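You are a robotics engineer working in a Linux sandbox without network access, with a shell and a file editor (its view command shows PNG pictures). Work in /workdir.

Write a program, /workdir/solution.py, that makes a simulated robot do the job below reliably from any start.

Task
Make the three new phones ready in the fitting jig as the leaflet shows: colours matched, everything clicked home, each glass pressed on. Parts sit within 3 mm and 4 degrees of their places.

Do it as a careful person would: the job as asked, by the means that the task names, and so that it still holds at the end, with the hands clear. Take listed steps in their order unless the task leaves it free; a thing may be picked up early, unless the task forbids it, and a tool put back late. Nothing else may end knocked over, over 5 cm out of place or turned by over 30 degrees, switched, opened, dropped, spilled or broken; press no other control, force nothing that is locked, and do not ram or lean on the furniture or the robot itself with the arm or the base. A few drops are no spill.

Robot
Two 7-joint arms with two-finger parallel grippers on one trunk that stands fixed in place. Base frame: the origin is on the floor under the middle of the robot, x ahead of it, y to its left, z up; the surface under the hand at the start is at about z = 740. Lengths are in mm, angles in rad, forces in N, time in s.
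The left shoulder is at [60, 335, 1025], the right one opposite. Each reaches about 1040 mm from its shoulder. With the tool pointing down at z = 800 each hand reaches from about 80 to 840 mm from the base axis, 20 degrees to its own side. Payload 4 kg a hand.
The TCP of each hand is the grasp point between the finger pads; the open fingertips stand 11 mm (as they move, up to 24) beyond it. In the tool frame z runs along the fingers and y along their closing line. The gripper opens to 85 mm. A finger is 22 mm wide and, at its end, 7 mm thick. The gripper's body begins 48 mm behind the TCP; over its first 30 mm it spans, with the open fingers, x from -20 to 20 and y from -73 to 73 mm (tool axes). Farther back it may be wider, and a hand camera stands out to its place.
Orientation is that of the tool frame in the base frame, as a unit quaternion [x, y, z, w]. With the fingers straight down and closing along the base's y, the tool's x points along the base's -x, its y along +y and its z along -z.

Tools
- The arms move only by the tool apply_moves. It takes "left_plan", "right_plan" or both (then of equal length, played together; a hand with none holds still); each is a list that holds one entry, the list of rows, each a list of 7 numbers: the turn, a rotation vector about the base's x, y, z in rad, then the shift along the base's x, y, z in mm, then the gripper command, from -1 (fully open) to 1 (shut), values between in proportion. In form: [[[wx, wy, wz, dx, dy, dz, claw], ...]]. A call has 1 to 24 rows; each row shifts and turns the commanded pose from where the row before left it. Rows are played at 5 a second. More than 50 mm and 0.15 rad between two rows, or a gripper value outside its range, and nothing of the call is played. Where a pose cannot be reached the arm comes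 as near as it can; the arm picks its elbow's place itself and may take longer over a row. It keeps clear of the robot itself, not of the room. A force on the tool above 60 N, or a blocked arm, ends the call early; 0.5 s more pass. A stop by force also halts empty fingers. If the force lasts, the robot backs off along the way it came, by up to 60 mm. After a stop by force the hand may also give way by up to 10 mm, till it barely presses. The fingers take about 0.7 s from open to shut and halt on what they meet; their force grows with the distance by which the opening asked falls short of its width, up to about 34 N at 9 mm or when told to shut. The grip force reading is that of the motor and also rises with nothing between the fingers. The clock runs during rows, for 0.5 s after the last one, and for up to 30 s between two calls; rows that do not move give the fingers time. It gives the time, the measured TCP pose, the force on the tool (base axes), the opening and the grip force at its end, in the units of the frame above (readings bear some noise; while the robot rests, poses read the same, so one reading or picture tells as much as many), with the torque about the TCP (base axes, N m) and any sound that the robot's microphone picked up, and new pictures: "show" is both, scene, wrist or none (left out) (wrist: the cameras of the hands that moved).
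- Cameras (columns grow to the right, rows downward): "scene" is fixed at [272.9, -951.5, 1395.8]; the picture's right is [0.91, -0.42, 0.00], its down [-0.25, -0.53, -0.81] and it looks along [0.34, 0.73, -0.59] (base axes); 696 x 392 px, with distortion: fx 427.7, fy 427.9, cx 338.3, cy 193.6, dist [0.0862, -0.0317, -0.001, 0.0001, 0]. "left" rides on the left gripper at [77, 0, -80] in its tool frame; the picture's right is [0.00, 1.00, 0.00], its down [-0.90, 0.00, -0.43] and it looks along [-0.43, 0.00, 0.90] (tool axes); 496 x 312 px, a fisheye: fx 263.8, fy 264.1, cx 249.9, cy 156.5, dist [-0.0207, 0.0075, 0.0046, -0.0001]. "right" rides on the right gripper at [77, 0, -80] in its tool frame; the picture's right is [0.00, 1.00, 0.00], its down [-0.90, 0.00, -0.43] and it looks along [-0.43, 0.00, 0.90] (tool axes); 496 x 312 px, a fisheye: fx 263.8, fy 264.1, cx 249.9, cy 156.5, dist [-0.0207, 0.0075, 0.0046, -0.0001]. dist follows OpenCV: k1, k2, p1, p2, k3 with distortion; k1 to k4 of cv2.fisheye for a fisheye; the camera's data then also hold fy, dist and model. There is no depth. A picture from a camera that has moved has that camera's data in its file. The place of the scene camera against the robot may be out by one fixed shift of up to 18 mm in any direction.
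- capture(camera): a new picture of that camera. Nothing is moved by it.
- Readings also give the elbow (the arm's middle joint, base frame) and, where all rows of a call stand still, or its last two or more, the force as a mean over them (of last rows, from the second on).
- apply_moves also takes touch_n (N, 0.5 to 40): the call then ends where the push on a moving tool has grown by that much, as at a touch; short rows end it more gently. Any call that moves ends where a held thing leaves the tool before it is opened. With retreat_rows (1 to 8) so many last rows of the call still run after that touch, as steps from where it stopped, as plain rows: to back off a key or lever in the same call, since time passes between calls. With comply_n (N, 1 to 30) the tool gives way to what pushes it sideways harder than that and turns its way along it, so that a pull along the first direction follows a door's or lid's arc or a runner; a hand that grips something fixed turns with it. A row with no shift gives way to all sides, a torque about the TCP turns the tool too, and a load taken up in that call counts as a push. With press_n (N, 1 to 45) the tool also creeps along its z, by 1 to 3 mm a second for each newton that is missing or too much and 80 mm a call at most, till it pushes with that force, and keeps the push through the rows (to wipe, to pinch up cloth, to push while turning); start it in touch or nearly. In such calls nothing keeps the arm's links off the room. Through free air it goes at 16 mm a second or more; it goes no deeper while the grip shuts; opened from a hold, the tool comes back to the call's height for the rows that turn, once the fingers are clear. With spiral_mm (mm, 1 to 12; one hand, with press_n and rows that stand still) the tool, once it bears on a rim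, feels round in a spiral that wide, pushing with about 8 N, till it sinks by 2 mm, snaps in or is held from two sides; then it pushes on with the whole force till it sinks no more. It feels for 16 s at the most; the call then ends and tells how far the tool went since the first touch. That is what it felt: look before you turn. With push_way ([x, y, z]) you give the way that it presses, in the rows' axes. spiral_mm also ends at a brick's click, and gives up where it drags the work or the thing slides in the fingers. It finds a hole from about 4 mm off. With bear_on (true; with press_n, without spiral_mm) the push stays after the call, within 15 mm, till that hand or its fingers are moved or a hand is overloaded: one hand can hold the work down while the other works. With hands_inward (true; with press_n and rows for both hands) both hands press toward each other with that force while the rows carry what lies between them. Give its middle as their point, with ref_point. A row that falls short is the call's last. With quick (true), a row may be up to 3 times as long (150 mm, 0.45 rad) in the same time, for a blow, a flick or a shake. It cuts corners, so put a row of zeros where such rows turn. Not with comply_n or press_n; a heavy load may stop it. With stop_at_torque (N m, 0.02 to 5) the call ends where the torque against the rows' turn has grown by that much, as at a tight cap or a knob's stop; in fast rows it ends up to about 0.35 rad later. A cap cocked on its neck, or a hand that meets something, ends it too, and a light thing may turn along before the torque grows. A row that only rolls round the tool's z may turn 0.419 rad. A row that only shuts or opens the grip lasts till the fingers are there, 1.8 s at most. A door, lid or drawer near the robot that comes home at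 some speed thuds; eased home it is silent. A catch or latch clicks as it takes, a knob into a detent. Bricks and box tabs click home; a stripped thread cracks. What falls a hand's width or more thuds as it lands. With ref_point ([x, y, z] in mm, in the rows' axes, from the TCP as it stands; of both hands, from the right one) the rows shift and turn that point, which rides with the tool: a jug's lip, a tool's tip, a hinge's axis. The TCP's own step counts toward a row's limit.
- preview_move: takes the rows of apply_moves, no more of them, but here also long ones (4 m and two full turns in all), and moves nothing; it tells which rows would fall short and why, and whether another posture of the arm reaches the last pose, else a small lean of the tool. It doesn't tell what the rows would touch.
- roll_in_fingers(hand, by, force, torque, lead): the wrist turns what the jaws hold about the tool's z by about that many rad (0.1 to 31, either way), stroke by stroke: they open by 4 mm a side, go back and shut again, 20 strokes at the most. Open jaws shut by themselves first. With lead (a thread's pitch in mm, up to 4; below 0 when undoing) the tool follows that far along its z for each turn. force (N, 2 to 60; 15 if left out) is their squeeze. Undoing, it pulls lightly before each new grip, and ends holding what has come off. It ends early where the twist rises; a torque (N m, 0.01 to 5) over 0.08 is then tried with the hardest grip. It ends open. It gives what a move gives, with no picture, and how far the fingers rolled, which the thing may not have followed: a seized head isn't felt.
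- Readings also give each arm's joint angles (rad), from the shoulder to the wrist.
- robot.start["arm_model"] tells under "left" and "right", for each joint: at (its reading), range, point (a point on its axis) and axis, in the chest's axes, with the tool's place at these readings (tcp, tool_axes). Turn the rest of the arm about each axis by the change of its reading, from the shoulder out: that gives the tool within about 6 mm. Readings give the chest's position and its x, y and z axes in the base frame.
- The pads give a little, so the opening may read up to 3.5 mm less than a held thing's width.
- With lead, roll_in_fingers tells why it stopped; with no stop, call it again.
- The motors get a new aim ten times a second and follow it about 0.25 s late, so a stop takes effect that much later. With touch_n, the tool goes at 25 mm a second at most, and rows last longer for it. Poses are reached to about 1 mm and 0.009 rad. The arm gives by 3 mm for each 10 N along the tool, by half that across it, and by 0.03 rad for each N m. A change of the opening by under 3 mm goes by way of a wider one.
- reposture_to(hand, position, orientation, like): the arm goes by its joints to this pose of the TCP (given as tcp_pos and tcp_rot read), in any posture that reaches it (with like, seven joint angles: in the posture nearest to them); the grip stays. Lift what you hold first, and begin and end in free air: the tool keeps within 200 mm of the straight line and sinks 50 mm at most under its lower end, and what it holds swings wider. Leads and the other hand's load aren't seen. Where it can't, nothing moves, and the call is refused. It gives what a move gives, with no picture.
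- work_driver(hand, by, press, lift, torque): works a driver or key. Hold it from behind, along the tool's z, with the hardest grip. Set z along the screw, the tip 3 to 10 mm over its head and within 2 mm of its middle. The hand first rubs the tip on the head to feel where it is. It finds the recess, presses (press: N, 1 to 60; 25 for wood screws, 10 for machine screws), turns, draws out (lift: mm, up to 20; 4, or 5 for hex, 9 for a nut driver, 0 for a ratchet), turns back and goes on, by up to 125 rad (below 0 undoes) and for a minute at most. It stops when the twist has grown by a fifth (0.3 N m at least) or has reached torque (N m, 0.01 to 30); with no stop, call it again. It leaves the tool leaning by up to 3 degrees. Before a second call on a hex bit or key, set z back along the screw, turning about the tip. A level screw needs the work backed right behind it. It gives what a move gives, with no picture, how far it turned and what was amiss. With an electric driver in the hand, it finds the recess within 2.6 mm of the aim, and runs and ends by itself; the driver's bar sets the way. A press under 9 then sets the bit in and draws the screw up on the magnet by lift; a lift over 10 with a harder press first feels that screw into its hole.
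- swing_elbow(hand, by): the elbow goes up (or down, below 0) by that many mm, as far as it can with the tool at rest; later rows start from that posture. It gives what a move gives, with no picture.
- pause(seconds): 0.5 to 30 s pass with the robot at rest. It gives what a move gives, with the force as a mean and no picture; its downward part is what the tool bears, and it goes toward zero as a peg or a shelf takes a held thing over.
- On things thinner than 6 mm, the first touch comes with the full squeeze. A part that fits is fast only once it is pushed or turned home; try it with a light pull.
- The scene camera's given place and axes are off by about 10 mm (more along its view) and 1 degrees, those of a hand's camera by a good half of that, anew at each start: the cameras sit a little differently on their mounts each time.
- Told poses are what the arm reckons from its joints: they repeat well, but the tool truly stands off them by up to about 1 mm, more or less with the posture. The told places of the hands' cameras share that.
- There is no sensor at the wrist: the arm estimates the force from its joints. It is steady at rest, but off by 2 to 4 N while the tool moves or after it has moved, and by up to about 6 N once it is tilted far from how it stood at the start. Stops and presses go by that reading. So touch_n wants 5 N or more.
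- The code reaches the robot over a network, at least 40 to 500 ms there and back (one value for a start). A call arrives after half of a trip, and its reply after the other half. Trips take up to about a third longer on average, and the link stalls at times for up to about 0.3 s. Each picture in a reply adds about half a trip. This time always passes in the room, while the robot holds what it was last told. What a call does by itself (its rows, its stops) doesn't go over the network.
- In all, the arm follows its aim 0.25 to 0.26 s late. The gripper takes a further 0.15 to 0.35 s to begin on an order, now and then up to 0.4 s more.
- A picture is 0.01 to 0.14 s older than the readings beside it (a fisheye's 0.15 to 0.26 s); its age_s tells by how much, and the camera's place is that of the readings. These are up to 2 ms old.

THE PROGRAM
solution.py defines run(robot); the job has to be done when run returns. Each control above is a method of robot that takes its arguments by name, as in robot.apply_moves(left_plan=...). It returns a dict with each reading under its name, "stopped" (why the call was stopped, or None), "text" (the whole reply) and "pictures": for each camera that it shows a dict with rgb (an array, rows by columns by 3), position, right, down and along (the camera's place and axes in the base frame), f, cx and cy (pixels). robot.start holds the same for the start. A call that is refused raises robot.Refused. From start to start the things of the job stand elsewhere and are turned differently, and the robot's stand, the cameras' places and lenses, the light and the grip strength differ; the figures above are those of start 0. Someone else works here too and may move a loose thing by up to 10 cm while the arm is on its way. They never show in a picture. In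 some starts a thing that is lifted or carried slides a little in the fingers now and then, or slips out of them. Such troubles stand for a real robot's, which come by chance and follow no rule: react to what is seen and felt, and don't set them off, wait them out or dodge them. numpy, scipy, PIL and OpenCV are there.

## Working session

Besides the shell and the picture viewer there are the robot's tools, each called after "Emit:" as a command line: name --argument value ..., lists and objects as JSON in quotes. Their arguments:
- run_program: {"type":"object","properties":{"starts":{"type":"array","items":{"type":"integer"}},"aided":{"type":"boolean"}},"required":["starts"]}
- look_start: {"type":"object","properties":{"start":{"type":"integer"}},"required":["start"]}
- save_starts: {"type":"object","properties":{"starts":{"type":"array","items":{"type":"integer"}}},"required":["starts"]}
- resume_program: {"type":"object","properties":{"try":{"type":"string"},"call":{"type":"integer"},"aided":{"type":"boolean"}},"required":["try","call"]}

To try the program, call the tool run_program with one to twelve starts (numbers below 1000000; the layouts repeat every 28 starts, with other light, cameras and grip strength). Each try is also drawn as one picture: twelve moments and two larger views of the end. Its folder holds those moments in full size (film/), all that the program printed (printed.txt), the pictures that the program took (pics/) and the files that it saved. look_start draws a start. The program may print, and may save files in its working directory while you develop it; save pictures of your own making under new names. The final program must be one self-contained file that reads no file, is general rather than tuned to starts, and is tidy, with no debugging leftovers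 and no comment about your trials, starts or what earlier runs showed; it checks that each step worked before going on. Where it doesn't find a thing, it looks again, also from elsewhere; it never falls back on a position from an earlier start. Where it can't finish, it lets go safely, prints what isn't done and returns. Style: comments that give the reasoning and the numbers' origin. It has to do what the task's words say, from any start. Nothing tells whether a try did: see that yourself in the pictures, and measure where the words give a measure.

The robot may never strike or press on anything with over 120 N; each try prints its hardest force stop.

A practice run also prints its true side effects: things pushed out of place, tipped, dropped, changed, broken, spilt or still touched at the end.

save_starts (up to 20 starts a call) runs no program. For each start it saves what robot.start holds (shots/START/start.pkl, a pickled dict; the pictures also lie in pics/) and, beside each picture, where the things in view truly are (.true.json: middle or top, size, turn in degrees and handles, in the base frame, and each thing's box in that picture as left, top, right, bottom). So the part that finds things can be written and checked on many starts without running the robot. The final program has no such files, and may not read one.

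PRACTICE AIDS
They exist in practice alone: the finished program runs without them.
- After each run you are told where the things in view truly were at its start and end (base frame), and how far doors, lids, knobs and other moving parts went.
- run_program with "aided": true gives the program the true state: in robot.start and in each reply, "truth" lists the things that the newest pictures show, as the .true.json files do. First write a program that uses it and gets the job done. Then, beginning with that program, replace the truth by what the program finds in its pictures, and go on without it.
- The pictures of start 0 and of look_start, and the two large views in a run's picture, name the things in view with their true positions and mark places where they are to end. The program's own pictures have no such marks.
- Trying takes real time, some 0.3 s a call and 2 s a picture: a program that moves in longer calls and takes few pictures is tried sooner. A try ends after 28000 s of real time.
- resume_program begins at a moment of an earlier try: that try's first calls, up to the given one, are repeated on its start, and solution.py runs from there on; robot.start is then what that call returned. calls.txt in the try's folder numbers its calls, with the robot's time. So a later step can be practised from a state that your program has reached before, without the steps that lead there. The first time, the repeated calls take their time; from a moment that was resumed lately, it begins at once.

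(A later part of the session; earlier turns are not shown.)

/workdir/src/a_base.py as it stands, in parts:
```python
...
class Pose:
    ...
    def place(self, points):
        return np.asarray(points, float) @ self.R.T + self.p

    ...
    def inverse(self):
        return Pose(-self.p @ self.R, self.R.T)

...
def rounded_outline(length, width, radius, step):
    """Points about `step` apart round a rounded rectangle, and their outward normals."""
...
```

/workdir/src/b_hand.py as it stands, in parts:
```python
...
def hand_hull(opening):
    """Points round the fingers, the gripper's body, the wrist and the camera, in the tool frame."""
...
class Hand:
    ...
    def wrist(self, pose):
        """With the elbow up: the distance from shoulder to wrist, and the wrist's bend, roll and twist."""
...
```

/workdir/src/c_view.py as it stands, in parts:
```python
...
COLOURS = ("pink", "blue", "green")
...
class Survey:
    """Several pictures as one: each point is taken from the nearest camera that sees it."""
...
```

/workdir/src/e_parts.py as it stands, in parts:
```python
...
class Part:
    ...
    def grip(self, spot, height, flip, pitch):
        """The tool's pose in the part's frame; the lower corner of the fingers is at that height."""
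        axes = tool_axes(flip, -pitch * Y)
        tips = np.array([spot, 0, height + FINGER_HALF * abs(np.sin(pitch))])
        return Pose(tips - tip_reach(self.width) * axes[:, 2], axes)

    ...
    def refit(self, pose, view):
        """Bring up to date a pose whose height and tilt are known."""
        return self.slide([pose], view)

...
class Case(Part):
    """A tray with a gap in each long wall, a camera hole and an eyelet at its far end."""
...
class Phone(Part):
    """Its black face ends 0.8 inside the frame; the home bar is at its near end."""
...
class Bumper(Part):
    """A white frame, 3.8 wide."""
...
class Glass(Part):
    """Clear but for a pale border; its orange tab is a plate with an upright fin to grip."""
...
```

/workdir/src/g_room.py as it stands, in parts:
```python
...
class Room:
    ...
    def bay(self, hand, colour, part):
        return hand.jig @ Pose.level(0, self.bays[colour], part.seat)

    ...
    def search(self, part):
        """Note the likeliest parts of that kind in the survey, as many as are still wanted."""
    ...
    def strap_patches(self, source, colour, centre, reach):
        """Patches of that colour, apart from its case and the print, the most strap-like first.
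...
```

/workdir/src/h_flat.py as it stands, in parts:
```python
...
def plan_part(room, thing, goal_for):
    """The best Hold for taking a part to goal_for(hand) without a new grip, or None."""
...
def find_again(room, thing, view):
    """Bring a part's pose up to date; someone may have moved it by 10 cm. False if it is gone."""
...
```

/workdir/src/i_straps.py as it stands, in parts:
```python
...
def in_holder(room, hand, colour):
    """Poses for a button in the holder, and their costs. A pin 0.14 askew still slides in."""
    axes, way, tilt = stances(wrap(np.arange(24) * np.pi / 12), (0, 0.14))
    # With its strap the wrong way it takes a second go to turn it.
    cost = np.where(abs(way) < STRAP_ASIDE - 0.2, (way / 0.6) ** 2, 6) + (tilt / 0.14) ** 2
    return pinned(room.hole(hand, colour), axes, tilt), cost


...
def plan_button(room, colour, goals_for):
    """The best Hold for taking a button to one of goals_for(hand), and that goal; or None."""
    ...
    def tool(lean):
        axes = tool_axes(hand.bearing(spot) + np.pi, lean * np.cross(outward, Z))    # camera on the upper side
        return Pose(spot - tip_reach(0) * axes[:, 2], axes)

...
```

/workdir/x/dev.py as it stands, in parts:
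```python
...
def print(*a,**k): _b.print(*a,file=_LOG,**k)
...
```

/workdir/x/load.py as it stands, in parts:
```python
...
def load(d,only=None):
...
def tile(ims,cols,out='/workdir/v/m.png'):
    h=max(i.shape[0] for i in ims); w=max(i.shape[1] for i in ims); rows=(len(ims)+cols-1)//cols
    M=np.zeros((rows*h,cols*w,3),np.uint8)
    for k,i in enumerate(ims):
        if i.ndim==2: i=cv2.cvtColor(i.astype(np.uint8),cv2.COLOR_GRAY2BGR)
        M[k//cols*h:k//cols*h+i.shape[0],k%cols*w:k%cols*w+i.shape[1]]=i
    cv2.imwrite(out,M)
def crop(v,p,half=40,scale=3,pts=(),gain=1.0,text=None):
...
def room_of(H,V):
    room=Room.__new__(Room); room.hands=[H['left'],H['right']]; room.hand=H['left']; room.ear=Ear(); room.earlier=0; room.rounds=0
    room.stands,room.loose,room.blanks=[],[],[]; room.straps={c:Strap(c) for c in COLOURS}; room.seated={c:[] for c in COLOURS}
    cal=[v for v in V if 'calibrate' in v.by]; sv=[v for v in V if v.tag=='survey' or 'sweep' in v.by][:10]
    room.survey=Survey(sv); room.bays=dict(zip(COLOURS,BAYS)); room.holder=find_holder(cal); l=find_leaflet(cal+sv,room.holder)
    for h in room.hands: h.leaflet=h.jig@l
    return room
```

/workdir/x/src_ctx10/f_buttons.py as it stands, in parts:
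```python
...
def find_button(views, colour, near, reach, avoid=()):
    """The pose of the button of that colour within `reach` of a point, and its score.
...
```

```bash
cd /workdir && grep -v "stops so far" runs/030_start22/log.txt | sed -n '/== glass -> green/,$p' | head -70 | cut -c1-200
```

```text
== glass -> green t=931.9 pic 103
   p103 find True glass [ 841.9 -475.9  741.1] y53.5 t7.8 
   p104 find True glass [ 845.6 -476.4  740. ] y53.3 t0.0 
      >> r t 1016.3 [ 838.4 -476.1  798.9] ['right hand out of reach, approached as far as the arm can: row 2 (row 2: joint 4 at its end (1 is at the shoulder); short by 2.0 mm and 0.07 rad)']
Setback: the right hand fell short of its goal.
== glass -> green t=1019.8 pic 106
   p106 find True glass [ 845.7 -476.5  740. ] y53.6 t0.0 
      >> r t 1037.0 [ 837.1 -476.2  799.3] ['right hand out of reach, approached as far as the arm can: row 2 (row 2: joint 4 at its end (1 is at the shoulder); short by 1.0 mm and 0.052 rad)']
Setback: the right hand fell short of its goal.
== glass -> green t=1041.0 pic 108
   p118 find True glass [ 842.1 -475.9  741.3] y-126.4 t7.3 
   p119 find True glass [ 845.8 -476.5  740. ] y-126.3 t0.0 
      >> r t 1174.3 [ 837.5 -476.3  797.6] ['right hand out of reach, approached as far as the arm can: row 2 (row 2: joint 4 at its end (1 is at the shoulder); short by 2.0 mm and 0.07 rad)']
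Setback: the right hand fell short of its goal.
== glass -> green t=1178.5 pic 121
   p121 find True glass [ 845.4 -476.5  740. ] y-126.7 t0.0 
      >> r t 1196.4 [ 837.3 -475.5  797.9] ['right hand out of reach, approached as far as the arm can: row 2 (row 2: joint 4 at its end (1 is at the shoulder); short by 2.0 mm and 0.07 rad)']
Setback: the right hand fell short of its goal.
== glass -> green t=1200.3 pic 123
   p133 find True glass [ 841.9 -476.   740.6] y53.4 t7.8 
   p134 find True glass [ 845.7 -476.4  740. ] y53.3 t0.0 
      >> r t 1331.8 [ 837.4 -475.6  799. ] ['right hand out of reach, approached as far as the arm can: row 2 (row 2: joint 4 at its end (1 is at the shoulder); short by 2.0 mm and 0.07 rad)']
Setback: the right hand fell short of its goal.
== glass -> green t=1335.7 pic 136
   p136 find True glass [ 845.9 -476.5  740. ] y53.6 t0.0 
      >> r t 1354.0 [ 837.3 -475.4  798.9] ['right hand out of reach, approached as far as the arm can: row 2 (row 2: joint 4 at its end (1 is at the shoulder); short by 2.0 mm and 0.07 rad)']
Setback: the right hand fell short of its goal.
== glass -> green t=1357.7 pic 138
   p148 find False glass [636.  -65.3 750. ] y1.5 t0.0 
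   p149 find False glass [636.  -65.3 750. ] y1.5 t0.0 
   p150 find False glass [636.  -65.3 750. ] y1.5 t0.0 
Setback: the glass is not where it was.
== glass -> green t=1430.3 pic 151
   p161 find True glass [ 841.5 -476.   740.5] y53.4 t7.9 
   p162 find True glass [ 845.7 -476.6  740. ] y53.4 t0.0 
      >> r t 1556.5 [ 837.8 -476.6  798.4] ['right hand out of reach, approached as far as the arm can: row 2 (row 2: joint 4 at its end (1 is at the shoulder); short by 2.0 mm and 0.07 rad)']
Setback: the right hand fell short of its goal.
== pin pink t=1560.1 pic 164
   p164 button score 0.62 near [733.7  18.1] [733.3  17.8 757.9] y14.9 t3.9
   plan right pick 18 put 14 goal [693.7  47.  766. ] y0.0 t0.0
   took w14.0
      >> r t 1601.6 [692.   48.1 791.4] ['heard: snap', 'TOUCH']
   hole at [-0.3  1.   0.9]
   release [693.4  47.9 766.9] y-0.3 t0.3 F [1.7, -1.8, 0.7] w14.0->56.0 joints 7
   p168 button score 0.67 near [693.4  47.9] [693.   47.5 767.4] y-15.1 t5.0
== pin blue t=1619.3 pic 171
   p171 button score 0.69 near [732.9 -66.7] [733.  -66.6 757.9] y-14.9 t8.1
   plan right pick 8 put 0 goal [693.8 -53.  766. ] y0.0 t0.0
   took w13.5
      >> r t 1652.7 [693.6 -52.3 792.7] ['TOUCH']
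   hole at [-0.2  0.7  2.5]
      press 13.0 {} moved [-0.1 -0.6 -0.6] F [2.7, 0.5, 7.0]
   release [693.7 -52.8 767.9] y-0.2 t0.7 F [2.7, 0.5, 7.0] w13.5->56.0 joints 7
   p175 button score 0.60 near [693.7 -52.8] [692.2 -52.6 768.2] y14.9 t4.2
      >> r t 1678.7 [696.5 -52.7 797.7] ['heard: snap']
      press 15.0 {} moved [ 0.  -0.2 -0.1] F [-0.4, 0.2, 9.4]
   pushed [697.8 -53.  773. ] joints 8
== pin green t=1684.2 pic 178
   p178 button score 0.65 near [ 734.2 -151.9] [ 733.7 -151.9  758. ] y-0.0 t4.1
   plan right pick 4 put 0 goal [ 693.9 -153.   766. ] y0.0 t0.0
   took w14.0
      >> r t 1722.0 [ 694.2 -153.   791. ] ['heard: snap', 'TOUCH']
   hole at [ 0.3 -0.   0.8]
   release [ 694.2 -152.9  766.8] y-0.0 t0.3 F [1.2, -1.0, 0.7] w14.0->56.0 joints 9
   p182 button score 0.60 near [ 694.2 -152.9] [ 694.  -153.3  766.9] y15.2 t6.2
   p185 misfit 0.7 goal [621.8  35.4 761.8] y0.2 t0.0 glass [621.4  35.8 761.8] y0.6 t0.0 
   p186 misfit 0.9 goal [620.7 -65.  761.8] y0.1 t0.0 glass [620.6 -64.2 761.8] y0.2 t0.0 
== glass -> green t=1749.4 pic 187
   p187 find True glass [ 845.7 -476.4  740. ] y53.4 t0.0 
      >> r t 1765.3 [ 838.2 -475.7  798.5] ['right hand out of reach, approached as far as the arm can: row 2 (row 2: joint 4 at its end (1 is at the shoulder); short by 2.0 mm and 0.07 rad)']
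```

```bash
cd /workdir && grep -v "stops so far" runs/030_start20/log.txt | sed -n '1,/== pink case/p' | cut -c1-200; echo; echo; grep -v "stops so far" runs/030_start26/log.txt | sed -n '1,/== pink case/p' | cut -c1-200
```

```text
   untangle left t 3.0 [-0.22, 0.41, -0.6, 1.58, 0.24, 1.23, 2.71] -> [-0.73, 0.44, -0.19, 1.45, 0.08, 1.26, 2.93] [ 450.1  599.7 1000. ]
   untangle right t 5.9 [-0.23, 0.5, -0.86, 1.35, 0.37, 1.46, 2.54] -> [-0.73, 0.44, -0.18, 1.45, 0.08, 1.26, 2.93] [ 449.7 -600.1  999.9]
== park pink t=97.5 pic 24
   p24 button score 0.54 near [589.  67.] [588.8  67.3 749.8] y-127.7 t53.1
   plan left pick 19 put 29 goal [695.7 -31.3 757.9] y0.3 t8.0
   took w14.0
   hole at [0.8 0.2 0.1]
   release [696.4 -31.2 758. ] y-0.1 t7.8 F [-0.1, 1.5, 2.0] w14.0->56.0 joints 0
   p28 button score 0.66 near [696.4 -31.2] [695.5 -30.6 757.8] y0.0 t5.3
== park blue t=193.0 pic 31
   p31 button score 0.57 near [ 664.  -282.5] [ 662.3 -284.8  749.2] y118.0 t47.4
   plan right pick 22 put 29 goal [ 694.8 -115.5  757.9] y-0.3 t8.0
      >> r t 228.4 [ 658.2 -293.2  777.4] ['TOUCH']
Setback: the fingers met something over the blue strap's button.
== park blue t=231.4 pic 35
   p35 button score 0.56 near [ 662.3 -284.8] [ 662.3 -284.6  749.8] y118.0 t47.0
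   plan right pick 22 put 29 goal [ 694.8 -115.5  757.9] y-0.3 t8.0
      >> r t 263.3 [ 657.9 -293.3  777.3] ['TOUCH']
Setback: the fingers met something over the blue strap's button.
== park blue t=266.3 pic 39
   p39 button score 0.57 near [ 662.3 -284.6] [ 662.3 -284.6  749.6] y118.0 t47.0
   cord plan right [ 687.6 -224.   775.9] y-120.0 t180.0
      >> r t 304.8 [ 688.5 -223.6  773.6] ['TOUCH']
   release [ 420.2 -119.   746.5] y59.9 t0.7 F [-0.8, 0.2, 1.2] w3.2->26.0 joints 0
   p43 button score 0.56 near [ 420.2 -119. ] [ 461.1 -120.2  762.2] y-133.7 t19.0
   p46 button score 0.58 near [ 461.1 -120.2] [ 463.7 -119.9  748.1] y-97.4 t81.7
   plan right pick 14 put 25 goal [ 420.  -120.   751.1] y-180.0 t43.0
   took w14.0
      >> r t 375.2 [ 423.3 -117.6  774.2] ['TOUCH']
   release [ 420.7 -119.8  751.2] y-179.7 t43.1 F [-0.1, 0.2, 0.1] w13.6->28.0 joints 0
   p50 button score 0.61 near [ 420.7 -119.8] [ 423.6 -125.8  747.6] y-170.1 t87.0
   plan right pick 5 put 39 goal [ 420.  -120.   751.1] y-180.0 t43.0
   took w13.6
   release [ 420.1 -120.1  751.4] y-179.9 t42.6 F [-2.6, 0.9, 2.7] w13.6->28.0 joints 0
   p54 button score 0.60 near [ 420.1 -120.1] [ 421.2 -121.4  749.4] y-177.8 t51.1
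   plan right pick 21 put 29 goal [ 693.7 -116.5  757. ] y0.0 t0.0
   took w14.0
      >> r t 471.8 [ 694.  -121.   782.4] ['TOUCH']
   hole at [-0.2  0.2  0.7]
   release [ 693.5 -116.4  757.7] y-0.2 t0.1 F [-0.5, 0.9, 0.9] w13.6->56.0 joints 0
   p58 button score 0.64 near [ 693.5 -116.4] [ 694.3 -116.4  757.8] y-0.0 t3.6
== park green t=484.8 pic 61
   p63 find True green case [548.  186.2 740. ] y-0.7 t0.0 
   p61 button score 0.56 near [553.  248.5] [548.7 242.8 753.6] y105.0 t2.1
   plan right pick 9 put 7 goal [ 693.6 -201.5  757. ] y0.0 t0.0
   took w14.0
      >> r t 539.3 [ 691.6 -199.1  781.9] ['TOUCH']
   hole at [-0.4  0.3  0.9]
   release [ 693.3 -201.3  757.9] y-0.0 t0.3 F [-1.4, 0.2, 0.1] w14.0->56.0 joints 0
   p65 button score 0.61 near [ 693.3 -201.3] [ 693.1 -201.5  757.1] y15.0 t2.8
== pink case -> pink t=559.7 pic 68


   untangle left t 3.6 [-0.53, 0.83, -1.25, 1.32, 0.78, 1.51, 2.5] -> [-0.74, 0.44, -0.2, 1.46, 0.09, 1.25, 2.92] [ 449.9  600.2 1000.1]
   untangle right t 6.2 [-0.21, 0.56, -0.85, 1.45, 0.42, 1.32, 2.47] -> [-0.72, 0.44, -0.17, 1.45, 0.07, 1.26, 2.94] [ 450.2 -600.8  999.8]
== park green t=82.4 pic 24
   p24 button score 0.49 near [779.5 -95. ] [777.1 -96.4 749.2] y-53.2 t52.3
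   plan right pick 14 put 51 goal [ 744.2 -148.2  757.9] y-14.9 t8.0
   took w14.0
      >> r t 151.6 [ 742.7 -159.4  788. ] ['TOUCH']
      >> r t 157.8 [ 740.3 -157.4  787.8] ['TOUCH']
      >> r t 163.9 [ 741.4 -161.2  788.4] ['TOUCH']
      >> r t 171.3 [ 742.7 -159.5  783.3] ['TOUCH']
   hole at [1.5 0.1 4. ]
   release [ 745.6 -148.2  761.9] y-15.2 t8.2 F [0.6, 1.1, 2.6] w14.0->56.0 joints 0
   p28 button score 0.50 near [ 745.6 -148.2] [ 748.  -148.5  759.1] y-46.4 t25.4
   plan right pick 8 put 29 goal [ 744.2 -149.7  757. ] y0.0 t0.0
   took w14.0
   hole at [ 0.  -0.7  0. ]
   release [ 744.4 -150.6  757. ] y-0.1 t0.5 F [3.1, -1.0, 2.7] w14.0->56.0 joints 0
   p32 button score 0.64 near [ 744.4 -150.6] [ 744.1 -149.8  757.9] y-0.0 t5.2
== park pink t=224.6 pic 35
   p37 find True pink case [596.  158.8 740. ] y2.4 t0.0 
   p35 button score 0.59 near [523.  116.5] [521.  114.6 747.8] y-30.3 t92.6
   plan left pick 10 put 40 goal [440.   20.  751.1] y-180.0 t43.0
   took w14.0
   release [440.5  20.  751.4] y179.8 t43.2 F [-1.9, 1.2, 5.1] w14.0->28.0 joints 0
   p39 button score 0.58 near [440.5  20. ] [442.9  21.3 749.1] y157.4 t55.5
   plan left pick 33 put 22 goal [744.2  20.6 757. ] y0.0 t0.0
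   took w14.5
   hole at [1.  0.3 0.8]
   release [745.2  20.9 757.8] y0.1 t0.1 F [1.7, -0.3, 3.6] w14.5->56.0 joints 0
   p43 button score 0.63 near [745.2  20.9] [742.4  19.8 759. ] y45.2 t6.4
== park blue t=334.7 pic 46
   p46 button score 0.55 near [ 536.5 -224. ] [ 535.8 -224.3  749.5] y100.4 t50.3
   plan left pick 22 put 36 goal [744.2 -65.9 757.9] y90.0 t8.0
      >> l t 368.3 [ 528.4 -230.   785.8] ['heard: thud']
   took w2.8
Setback: the blue strap's button has slipped out.
   release [743.9 -65.1 755.7] y90.0 t7.9 F [0.1, -1.6, 0.7] w2.8->28.0 joints 0
== park blue t=382.8 pic 50
   p50 button score 0.49 near [743.9 -65.1] [769.4 -19.9 748.6] y103.8 t94.5
   p53 button score 0.45 near [769.4 -19.9] [769.  -19.6 747.6] y66.1 t89.7
   no plan
   cord plan right [780.3 -51.9 767.9] y180.0 t165.7
      >> r t 416.7 [780.4 -52.4 765. ] ['TOUCH']
      >> r t 429.6 [439.6 -60.3 777.1] ['TOUCH']
   release [439.4 -60.5 751.2] y0.8 t0.5 F [3.3, 2.7, 1.4] w2.3->26.0 joints 0
   p57 button score 0.51 near [439.4 -60.5] [448.7 -59.5 747.7] y161.1 t87.4
   plan right pick 5 put 40 goal [440.  -60.  751.1] y-0.0 t43.0
   took w14.0
   release [439.4 -59.7 750.9] y-0.0 t42.8 F [0.2, 0.8, 4.0] w14.0->28.0 joints 0
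   p61 button score 0.50 near [439.4 -59.7] [436.2 -52.2 747.9] y5.8 t81.5
   plan right pick 7 put 33 goal [440.  -60.  751.1] y-22.9 t43.0
   took w14.0
   release [440.3 -59.2 751.2] y-22.9 t42.8 F [1.2, 1.2, 2.3] w14.0->28.0 joints 0
   p65 button score 0.53 near [440.3 -59.2] [438.3 -53.7 747.2] y9.6 t82.6
   plan right pick 8 put 33 goal [440.  -60.  751.1] y168.9 t43.0
   took w13.6
      >> r t 556.0 [436.2 -59.3 778. ] ['TOUCH']
   release [440.4 -60.  753.7] y169.4 t43.3 F [2.1, -1.8, 0.3] w13.6->28.0 joints 0
   p69 button score 0.51 near [440.4 -60. ] [446.8 -61.4 747. ] y-166.5 t83.3
   plan right pick 31 put 15 goal [440.  -60.  751.1] y-11.1 t43.0
   took w14.0
   release [440.3 -59.8 752.1] y-10.8 t43.1 F [1.5, -0.1, 2.7] w13.6->21.0 joints 0
   p73 button score 0.55 near [440.3 -59.8] [439.2 -61.5 750.4] y170.8 t46.0
   plan right pick 23 put 16 goal [744.1 -66.3 757.9] y14.9 t8.0
   took w3.2
Setback: the blue strap's button has slipped out.
   release [744.2 -65.8 755.4] y14.8 t8.1 F [1.3, 0.3, -0.8] w3.2->28.0 joints 0
== park blue t=649.6 pic 77
   p77 button score 0.46 near [744.2 -65.8] [779.5 -71.6 749. ] y-60.8 t52.7
   no plan
   plan right pick 36 put 46 goal [440.  -60.  751.1] y-171.2 t43.0
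   took w14.0
      >> r t 685.0 [767.3 -72.9 891.7] ['stopped in row 8 (right hand): the held thing left the tool; the commanded pose is now the measured one']
Setback: the right hand was stopped on its way (stopped in row 8 (right hand): the held thing left the tool; the commanded pose is now the measured one).
   release [770.1 -71.5 867.9] y-57.4 t54.4 F [1.5, 1.3, 0.4] w0.0->28.0 joints 0
== park blue t=688.0 pic 81
   p81 button score 0.45 near [770.1 -71.5] [766.7 -90.5 748.2] y-108.6 t55.7
   no plan
   plan right pick 11 put 24 goal [440.  -60.  751.1] y-180.0 t43.0
   took w13.6
   release [440.  -59.5 750.1] y-179.6 t43.1 F [0.4, -0.7, 1.0] w13.6->28.0 joints 0
   p85 button score 0.58 near [440.  -59.5] [434.8 -59.1 749.6] y152.7 t49.5
   plan right pick 11 put 38 goal [743.  -63.6 757.9] y-14.8 t8.0
   took w14.0
   hole at [-0.  -0.2  0.6]
   release [742.9 -63.8 758.4] y-14.4 t7.9 F [0.4, 1.1, 3.3] w14.0->56.0 joints 0
   p89 button score 0.67 near [742.9 -63.8] [743.5 -63.8 757.8] y-15.1 t5.4
== pink case -> pink t=788.7 pic 92
```

```bash
cd /workdir && cat > t35.py <<'EOF'
exec(open('x/load.py').read())
np.set_printoptions(precision=2)
H,V=load('runs/030_start22'); room=room_of(H,V[:24]); room.hand=H['right']
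g=Glass(); room.search(g); print([t.pose.p for t in room.loose])
th=max(room.loose,key=lambda t:t.pose.p[0])
def show(tag):
    hold=plan_part(room,th,lambda h:room.bay(h,'green',g))
    print(tag,th.pose.p,'yaw %.1f'%np.degrees(th.pose.yaw),'normal',th.pose.R[:,2],'own',th.pose.R[2,:2], None if hold is None else (hold.tool.p,hold.tool.R[:,2],(th.pose.inverse()@hold.tool).R[:,2],np.array(hold.hand.wrist(hold.tool))))
    return hold
for n in (103,104): find_again(room,th,V[n]); hold=show(n)
pose,share=g.refit(th.pose,V[105]); change=pose@th.pose.inverse(); print(share,np.array(hold.hand.wrist(change@hold.tool)))
th.pose=pose; show(105)
tile([crop(V[n],pose.p,110,1.8,[(pose.place(rounded_outline(117,52,5,6)[0]),(0,255,255))],text=str(n)) for n in (103,104,105)],3)
EOF
python3 t35.py
```

```text
[array([ 846.52, -475.96,  740.  ]), array([ 754.28, -350.3 ,  744.64]), array([ 750.92, -269.65,  744.66])]
103 [ 841.87 -475.87  741.05] yaw 53.5 normal [ 0.13 -0.04  0.99] own [-0.04  0.13] None
104 [ 845.59 -476.39  740.  ] yaw 53.3 normal [ 0. -0.  1.] own [0. 0.] (array([ 838.02, -474.92,  774.65]), array([ 0.27, -0.03, -0.96]), array([ 0.14, -0.24, -0.96]), array([707.65,   1.04,   1.14,   0.03]))
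1.0169491525423728 [755.28   1.52   1.15   0.04]
105 [ 841.33 -476.75  739.37] yaw 54.1 normal [ 0.14 -0.05  0.99] own [-0.05  0.14] None
```

View /workdir/v/m.png

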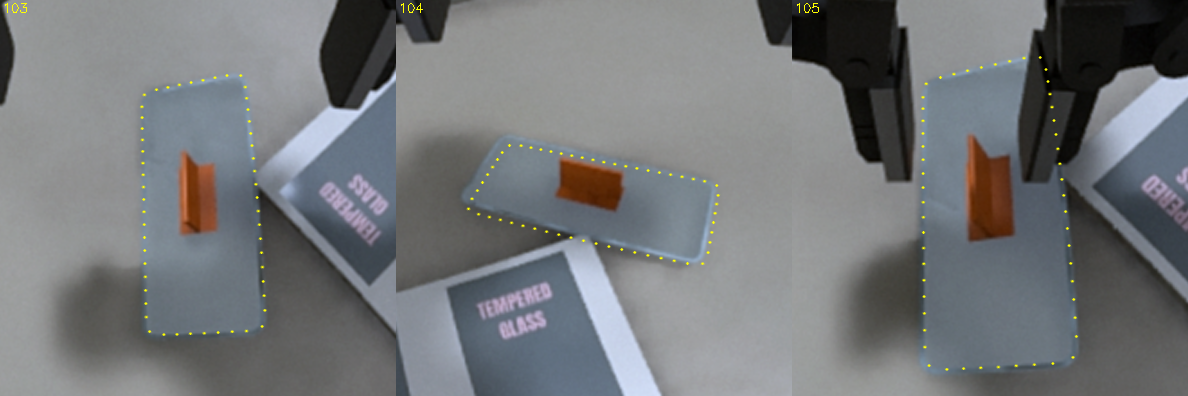

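```bash
cd /workdir && cat > t36.py <<'EOF'
exec(open('x/load.py').read())
np.set_printoptions(precision=2)
H,V=load('runs/030_start20'); room=room_of(H,V[:24]); room.hand=H['right']
for part in [Case(k) for k in COLOURS]+[Bumper(),Phone(),Glass()]: room.search(part)
print(np.array(room.stands)); print([(t.part.name,t.pose.p,t.pose.yaw,t.pose.tilt) for t in room.loose if t.part.name=='glass'])
W=V[31:34]; strap=room.straps['blue']; P,s=find_button(W,'blue',np.array([664,-282,750.]),75); strap.pose=P
patches=room.strap_patches(Survey(W),'blue',P.p,(100,100)); strap.cord=np.concatenate([P.p[None],*(p for _,p in patches[:2])])
hold,goal=plan_button(room,'blue',lambda h:in_holder(room,h,'blue')); print(hold.tool.p,hold.opening,hold.grip.p)
tips=hold.tool.place(hand_hull(hold.opening)[:56]); print(tips[:,2].min())
tile([crop(V[n],P.p,100,1.9,[(tips,(0,255,255))],text=str(n)) for n in (31,32,33,34)],4)
EOF
python3 t36.py
```

```text
[[ 527.7  -517.13    0.01   55.     42.    744.  ]
 [ 497.7  -517.38    0.01    3.     42.    751.  ]
 [ 557.7  -516.88    0.01    3.     42.    751.  ]
 [ 526.02 -336.82    0.01   55.     42.    744.  ]
 [ 496.03 -337.14    0.01    3.     42.    751.  ]
 [ 556.02 -336.5     0.01    3.     42.    751.  ]
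 [ 526.84 -427.02    0.01   55.     42.    744.  ]
 [ 496.84 -427.3     0.01    3.     42.    751.  ]
 [ 556.84 -426.73    0.01    3.     42.    751.  ]
 [ 712.73   95.93    0.     55.     42.    744.  ]
 [ 682.73   95.91    0.      3.     42.    751.  ]
 [ 742.73   95.94    0.      3.     42.    751.  ]
 [ 712.3   273.69    0.     55.     42.    744.  ]
 [ 682.3   273.63    0.      3.     42.    751.  ]
 [ 742.3   273.75    0.      3.     42.    751.  ]
 [ 712.57  184.43    0.     55.     42.    744.  ]
 [ 682.57  184.43    0.      3.     42.    751.  ]
 [ 742.57  184.43    0.      3.     42.    751.  ]
 [ 744.54 -303.95    1.89   64.     40.    745.24]
 [ 691.4  -442.95    0.52   64.     40.    748.  ]]
[('glass', array([ 744.54, -303.95,  745.24]), 1.8904951322785766, 0.0), ('glass', array([ 758.88, -581.4 ,  740.  ]), -1.3941629695847852, 4.91693518186019e-06), ('glass', array([ 691.4 , -442.95,  748.  ]), 0.5196557770541377, 3.3978353016061765e-06)]
[ 657.92 -293.38  770.85] 28.0 [-7.58 -9.97 19.98]
740.2160470781845
```

View /workdir/v/m.png

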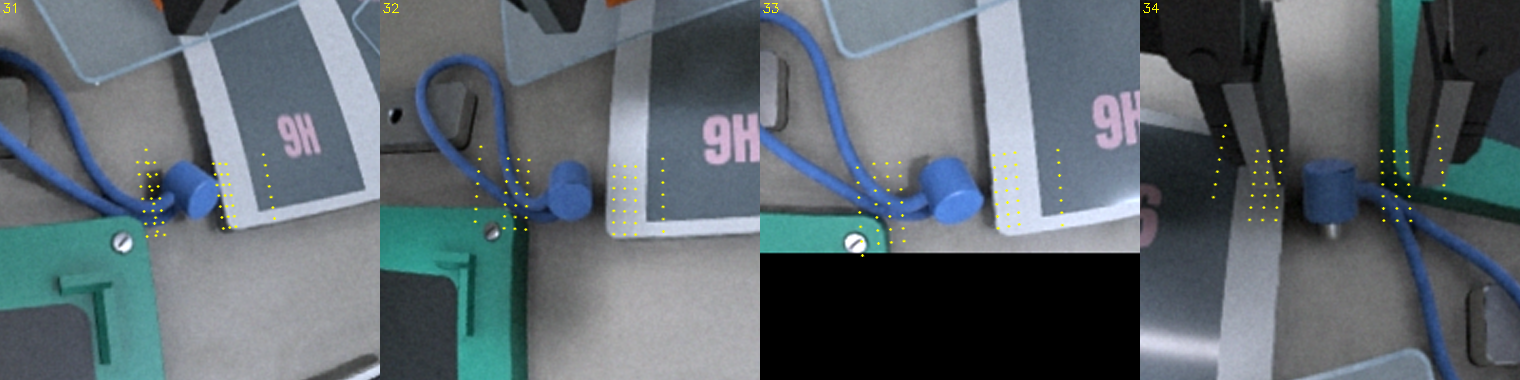

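```bash
cd /workdir && wc -l src/*.py && cat src/h_flat.py
```

```text
   134 src/a_base.py
   337 src/b_hand.py
   259 src/c_view.py
   124 src/d_jig.py
   304 src/e_parts.py
   194 src/f_buttons.py
   258 src/g_room.py
   269 src/h_flat.py
   467 src/i_straps.py
   129 src/j_job.py
  2475 total


# ---------------------------------------------------------------- fitting the flat parts

CARRY = TABLE + 85                     # TCP height at which a part clears a tab that stands in the jig


@dataclass
class Hold:
    """A way to take a thing: the hand, its pose at the thing, and its pose in the thing's frame."""
    hand: Hand
    tool: Pose
    grip: Pose
    thing: object
    width: float
    opening: float                     # of the fingers as they come down, and as they let go

    @property
    def firm(self):
        """Whether the opening is the thing's width; the pads give by a few tenths."""
        return abs(self.hand.width - self.width) < min(2.5, 0.6 * self.width)


def plan_part(room, thing, goal_for):
    """The best Hold for taking a part to goal_for(hand) without a new grip, or None."""
    part, boxes = thing.part, room.obstacles(but=thing)
    pitches = np.arange(-part.steepest, part.steepest + 0.01, 0.07)
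    best, hold = np.inf, None
    for way, (spot, height, bite_cost), flip, pitch in product((thing.pose, thing.pose.reversed())[:1 + part.two_ways],
                                                               part.bites, (0, np.pi), pitches):
        grip = part.grip(spot, height, flip, pitch)
        for hand, roll, (tight, slack) in product(room.hands, part.rolls, enumerate(part.slacks)):
            tool = way.varied([0, 0, 0.5 * part.size[1] * abs(roll), 1000 * roll, 0, 0]) @ grip
            cost = (bite_cost + (pitch / 0.15) ** 2 + 30 * abs(roll) + 0.1 * flip + 1.5 * tight
                    + 0.5 * (hand is not room.hand) + hand.strain(tool) + hand.strain(goal_for(hand) @ grip))
            if cost < best and hand.leaflet_gap(tool, OPEN) > 5:
                cost += crowding(tool.place(hand_sweep(part.width + slack, part.width)), boxes, inside=6)
                if cost < best:
                    best, hold = cost, Hold(hand, tool, grip, thing, part.width, part.width + slack)
    return hold


def find_again(room, thing, view):
    """Bring a part's pose up to date; someone may have moved it by 10 cm. False if it is gone."""
    part = thing.part
    fits = [part.settle(thing.pose, view)]
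    if fits[0][1] < 0.75 or room.is_other(thing, *fits[0]):
        hits = [hit for height in {TABLE, TABLE + part.rest, JIG_TOP + part.seat}
                for hit in part.spot(view, thing.pose.p, (120, 120), height)]
        fits += [part.settle(rough, view) for _, rough in sorted(hits, key=lambda hit: -hit[0])[:10]]
    fits = [(pose, share) for pose, share in fits if share > 0.5 and not room.is_other(thing, pose, share)]
    if fits:
        thing.pose = likeliest(fits)[0]
    return bool(fits)


def look_aside(thing, first):
    """Take a second picture 60 mm to the side of the first, for a part's height and tilt."""
    hand = first.hand
    side = np.sign((hand.shoulder - thing.pose.p) @ heading(hand.yaw + np.pi / 2))
    hand.travel(hand.view_pose(thing.pose.p, 170, 0.25, 0.35 * side, hand.yaw), CARRY)
    pose, share = thing.part.triangulate(thing.pose, [first, hand.look()])
    if share > 0.5:
        thing.pose = pose


def look_for(room, thing, hold):
    """Look at a part from over its grip, and failing that from higher up."""
    hand = room.use(hold.hand) if hold else room.hand_near(thing.pose.p)
    hand.set_opening(OPEN)
    poses = [hand.view_pose(thing.pose.p, height, back) for height, back in ((190, 0.3), (280, 0.4))]
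    for pose in [hand.drawn_in(hold.tool.raised(70)), *poses] if hold else poses:
        hand.travel(pose, CARRY)
        view = hand.look()
        if find_again(room, thing, view):
            if not isinstance(thing.part, Glass):
                look_aside(thing, view)
            return
    room.loose.remove(thing)
    room.blanks.append((thing.part.name, thing.pose.p))
    raise Setback(f"the {thing.part.name} is not where it was")


def take_part(room, thing, goal_for):
    """Grip a part and lift it. Gives the Hold, or None if no hand can take it to that goal."""
    part = thing.part
    look_for(room, thing, plan_part(room, thing, goal_for))
    hold = plan_part(room, thing, goal_for)
    if hold is None:
        return None
    hand = room.use(hold.hand)
    hand.set_opening(hold.opening)
    hand.travel(hold.tool.raised(part.size[2] + 6), CARRY)
    # A last look from just above: it is the most exact, and shows if the part has been moved.
    pose, share = part.refit(thing.pose, hand.look())
    if part.two_ways and pose.R[:, 0] @ thing.pose.R[:, 0] < 0:
        pose = pose.reversed()
    change = pose @ thing.pose.inverse()
    if share < 0.5 or np.linalg.norm(pose.p - thing.pose.p) > 8 or abs(change.yaw) > 0.15:
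        raise Setback(f"the {part.name} has moved")
    thing.pose, hold.tool = pose, change @ hold.tool
    thing.missed += 1
    hand.move(hold.tool.raised(part.size[2] + 4))
    if hand.descend(hold.tool, touch=7, step=3.0) > 2.5:
        raise Setback(f"the fingers met something over the {part.name}")
    hand.set_opening(part.squeeze)
    if not hold.firm:
        raise Setback(f"the fingers missed the {part.name}")
    hand.load, thing.missed = hold, 0
    hand.lift(6)
    # Where it overlaps another part, it is drawn away from that, so as not to turn it over.
    away = sum((unit((pose.p - other.pose.p) * [1, 1, 0]) for other in room.loose
                if other is not thing and other.overlaps(thing)), np.zeros(3))
    if away.any():
        hand.move(hand.drawn_in(hand.aim.shifted(40 * unit(away) + 8 * Z)), 10.0)
    return hold


def carry_part(hold, goal):
    """Bring the held part over its goal, and see how far it has slid in the fingers. Gives the picture."""
    hand, part = hold.hand, hold.thing.part
    hand.travel(hand.drawn_in((goal @ hold.grip).raised(part.hover)), CARRY)
    if not hold.firm:
        raise Setback(f"the {part.name} has slipped out")
    view = hand.look()
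    pose = part.in_hand(hand.pose @ hold.grip.inverse(), view)
    if pose is not None:
        hold.grip = pose.inverse() @ hand.pose
    return view


def lower_part(hold, goal):
    """Bring the held part down at its goal till it touches. Gives the tool's pose for it to be home."""
    tool = goal @ hold.grip
    hold.hand.home_in(tool.raised(8))  # the rims that it goes between are up to 6 high
    hold.hand.descend(tool.raised(-3), touch=5, step=1.2)
    return tool


def let_go(hold):
    """Open the fingers and rise. Notes where the thing was left."""
    hand = hold.hand
    hold.thing.pose = hand.pose @ hold.grip.inverse()
    hand.set_opening(hold.opening)
    hand.load = None
    hand.lift(45)


def put_aside(room, hold):
    """Lay the held part on the table before the jig, where either hand can grip it anew."""
    goal = room.spare_place(hold.thing)
    carry_part(hold, goal)
    lower_part(hold, goal)
    let_go(hold)


def misfit(thing, goal, view):
    """How far the ends of a part that was let go are off its goal, in the worst of the three
    directions; endless if it isn't to be seen there."""
    pose, share = thing.part.fit(goal, view)
    if share < 0.5:
        return np.inf
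    thing.pose = pose
    ends = np.array([-X, X]) * thing.part.size[0] / 2
    return abs(goal.local(pose.place(ends * np.sign(pose.R[:, 0] @ goal.R[:, 0]))) - ends).max()


def push_on(room, point_for, opening, force, rows=5):
    """Push down on point_for(hand) with the tips of the empty fingers, as upright as may be."""
    def choice(hand, flip, lean):
        axes = tool_axes(hand.jig.yaw + flip, -lean * Y)
        tool = Pose(point_for(hand) + FINGER_HALF * np.sin(lean) * Z - tip_reach(opening) * axes[:, 2], axes)
        return (lean / 0.15) ** 2 + 0.1 * flip + (hand is not room.hand) + hand.strain(tool), hand, tool

    _, hand, tool = min((choice(*way) for way in product(room.hands, (0, np.pi), np.arange(0, 0.5, 0.04))),
                        key=lambda found: found[0])
    room.use(hand).set_opening(opening)
    hand.travel(tool.raised(6), CARRY)
    hand.move(tool.raised(6))
    hand.descend(tool.raised(-2))
    hand.press(force, rows)
    hand.lift(45)


def push_part(room, part, colour, along=0.0):
    """Push on a part that lies in its bay."""
    push_on(room, lambda hand: room.bay(hand, colour, part).place([along, 0, part.size[2]]), part.astride, part.push)


def click_part(room, hold, colour):
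    """Press a case, a phone or a bumper home."""
    hand, thing, part = hold.hand, hold.thing, hold.thing.part
    goal = room.bay(hand, colour, part)
    carry_part(hold, goal)
    tool = lower_part(hold, goal)
    if not room.clicked:
        hand.press(part.push)
    if not room.clicked and hand.pose.p[2] > tool.p[2] + 2.2:    # it stands on a rim
        hand.press(part.push, spiral_mm=3)
    let_go(hold)
    miss = misfit(thing, goal, hand.look())
    for along in (0, -35, 35):
        if part.snaps and not room.clicked and miss < 4.5:
            push_part(room, part, colour, along)
    if part.snaps and not room.clicked:
        raise Setback(f"the {part.name} did not click home")
    # The pictures are out by up to 3.5 in the bay; a part on top of its brackets is 5 too high.
    if miss > 4.5 and not (part.snaps and miss == np.inf):
        raise Setback(f"the {part.name} does not lie right")


def inside_bumper(room, view, colour):
    """The place for a glass, by the bumper in a picture; the case has some play in its bay."""
    goal = room.bay(view.hand, colour, Glass)
    bumper, share = fit_edges(Bumper(), room.bay(view.hand, colour, Bumper), [view], LEVEL)
    seen = share > 0.5 and flat_distance(bumper.p, goal.p) < 4
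    return Pose.level(*bumper.p[:2], goal.p[2], bumper.yaw) if seen else goal


def lay_glass(room, hold, colour):
    """Lay a glass into its bumper, where it has 1.6 to spare all round, and press it on.

    It is pressed only once it is seen to lie inside: on the rim it would prise the bumper off.
    """
    thing, glass = hold.thing, hold.thing.part

    def check(limit):
        view = room.hand.look()
        if misfit(thing, inside_bumper(room, view, colour), view) > limit:
            raise Setback("the glass does not lie inside its bumper")

    view = carry_part(hold, room.bay(hold.hand, colour, glass))
    lower_part(hold, inside_bumper(room, view, colour))
    let_go(hold)
    check(1.8)
    push_on(room, lambda hand: room.bay(hand, colour, glass).place(0.7 * Z), glass.astride, glass.push, rows=15)
    check(2.6)


def seat_part(room, thing, colour):
    """Take a part to a bay and press it home; a Setback if it isn't."""
    part = thing.part
    hold = take_part(room, thing, lambda hand: room.bay(hand, colour, part))
    if hold is None:
        hold = take_part(room, thing, lambda hand: room.spare_place(thing))
        if hold is not None:
            put_aside(room, hold)
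        raise Setback(f"no hand can take the {part.name} to its bay in one go")
    (lay_glass if isinstance(part, Glass) else click_part)(room, hold, colour)
    room.loose.remove(thing)
    room.seated[colour].append(part)


def fit_part(room, part, colour):
    """One try at fitting a part of that kind in a bay."""
    def known():
        return [thing for thing in room.loose if thing.part.name == part.name]

    if all(thing.missed >= 2 for thing in known()):
        room.look_round()
        room.search(part)
    if not known():
        raise Setback(f"no {part.name} is to be seen")
    goal = room.bay(room.hand, colour, part)
    # First one that lies in the bay's way; of two that overlap, the one that lies askew is on top.
    seat_part(room, max(known(), key=lambda thing: (
        thing.overlaps(Loose(part, goal)), -thing.missed,
        any(thing.overlaps(other) for other in known() if other is not thing) * abs(np.sin(thing.pose.yaw - goal.yaw)),
        -flat_distance(thing.pose.p, goal.p))), colour)
```

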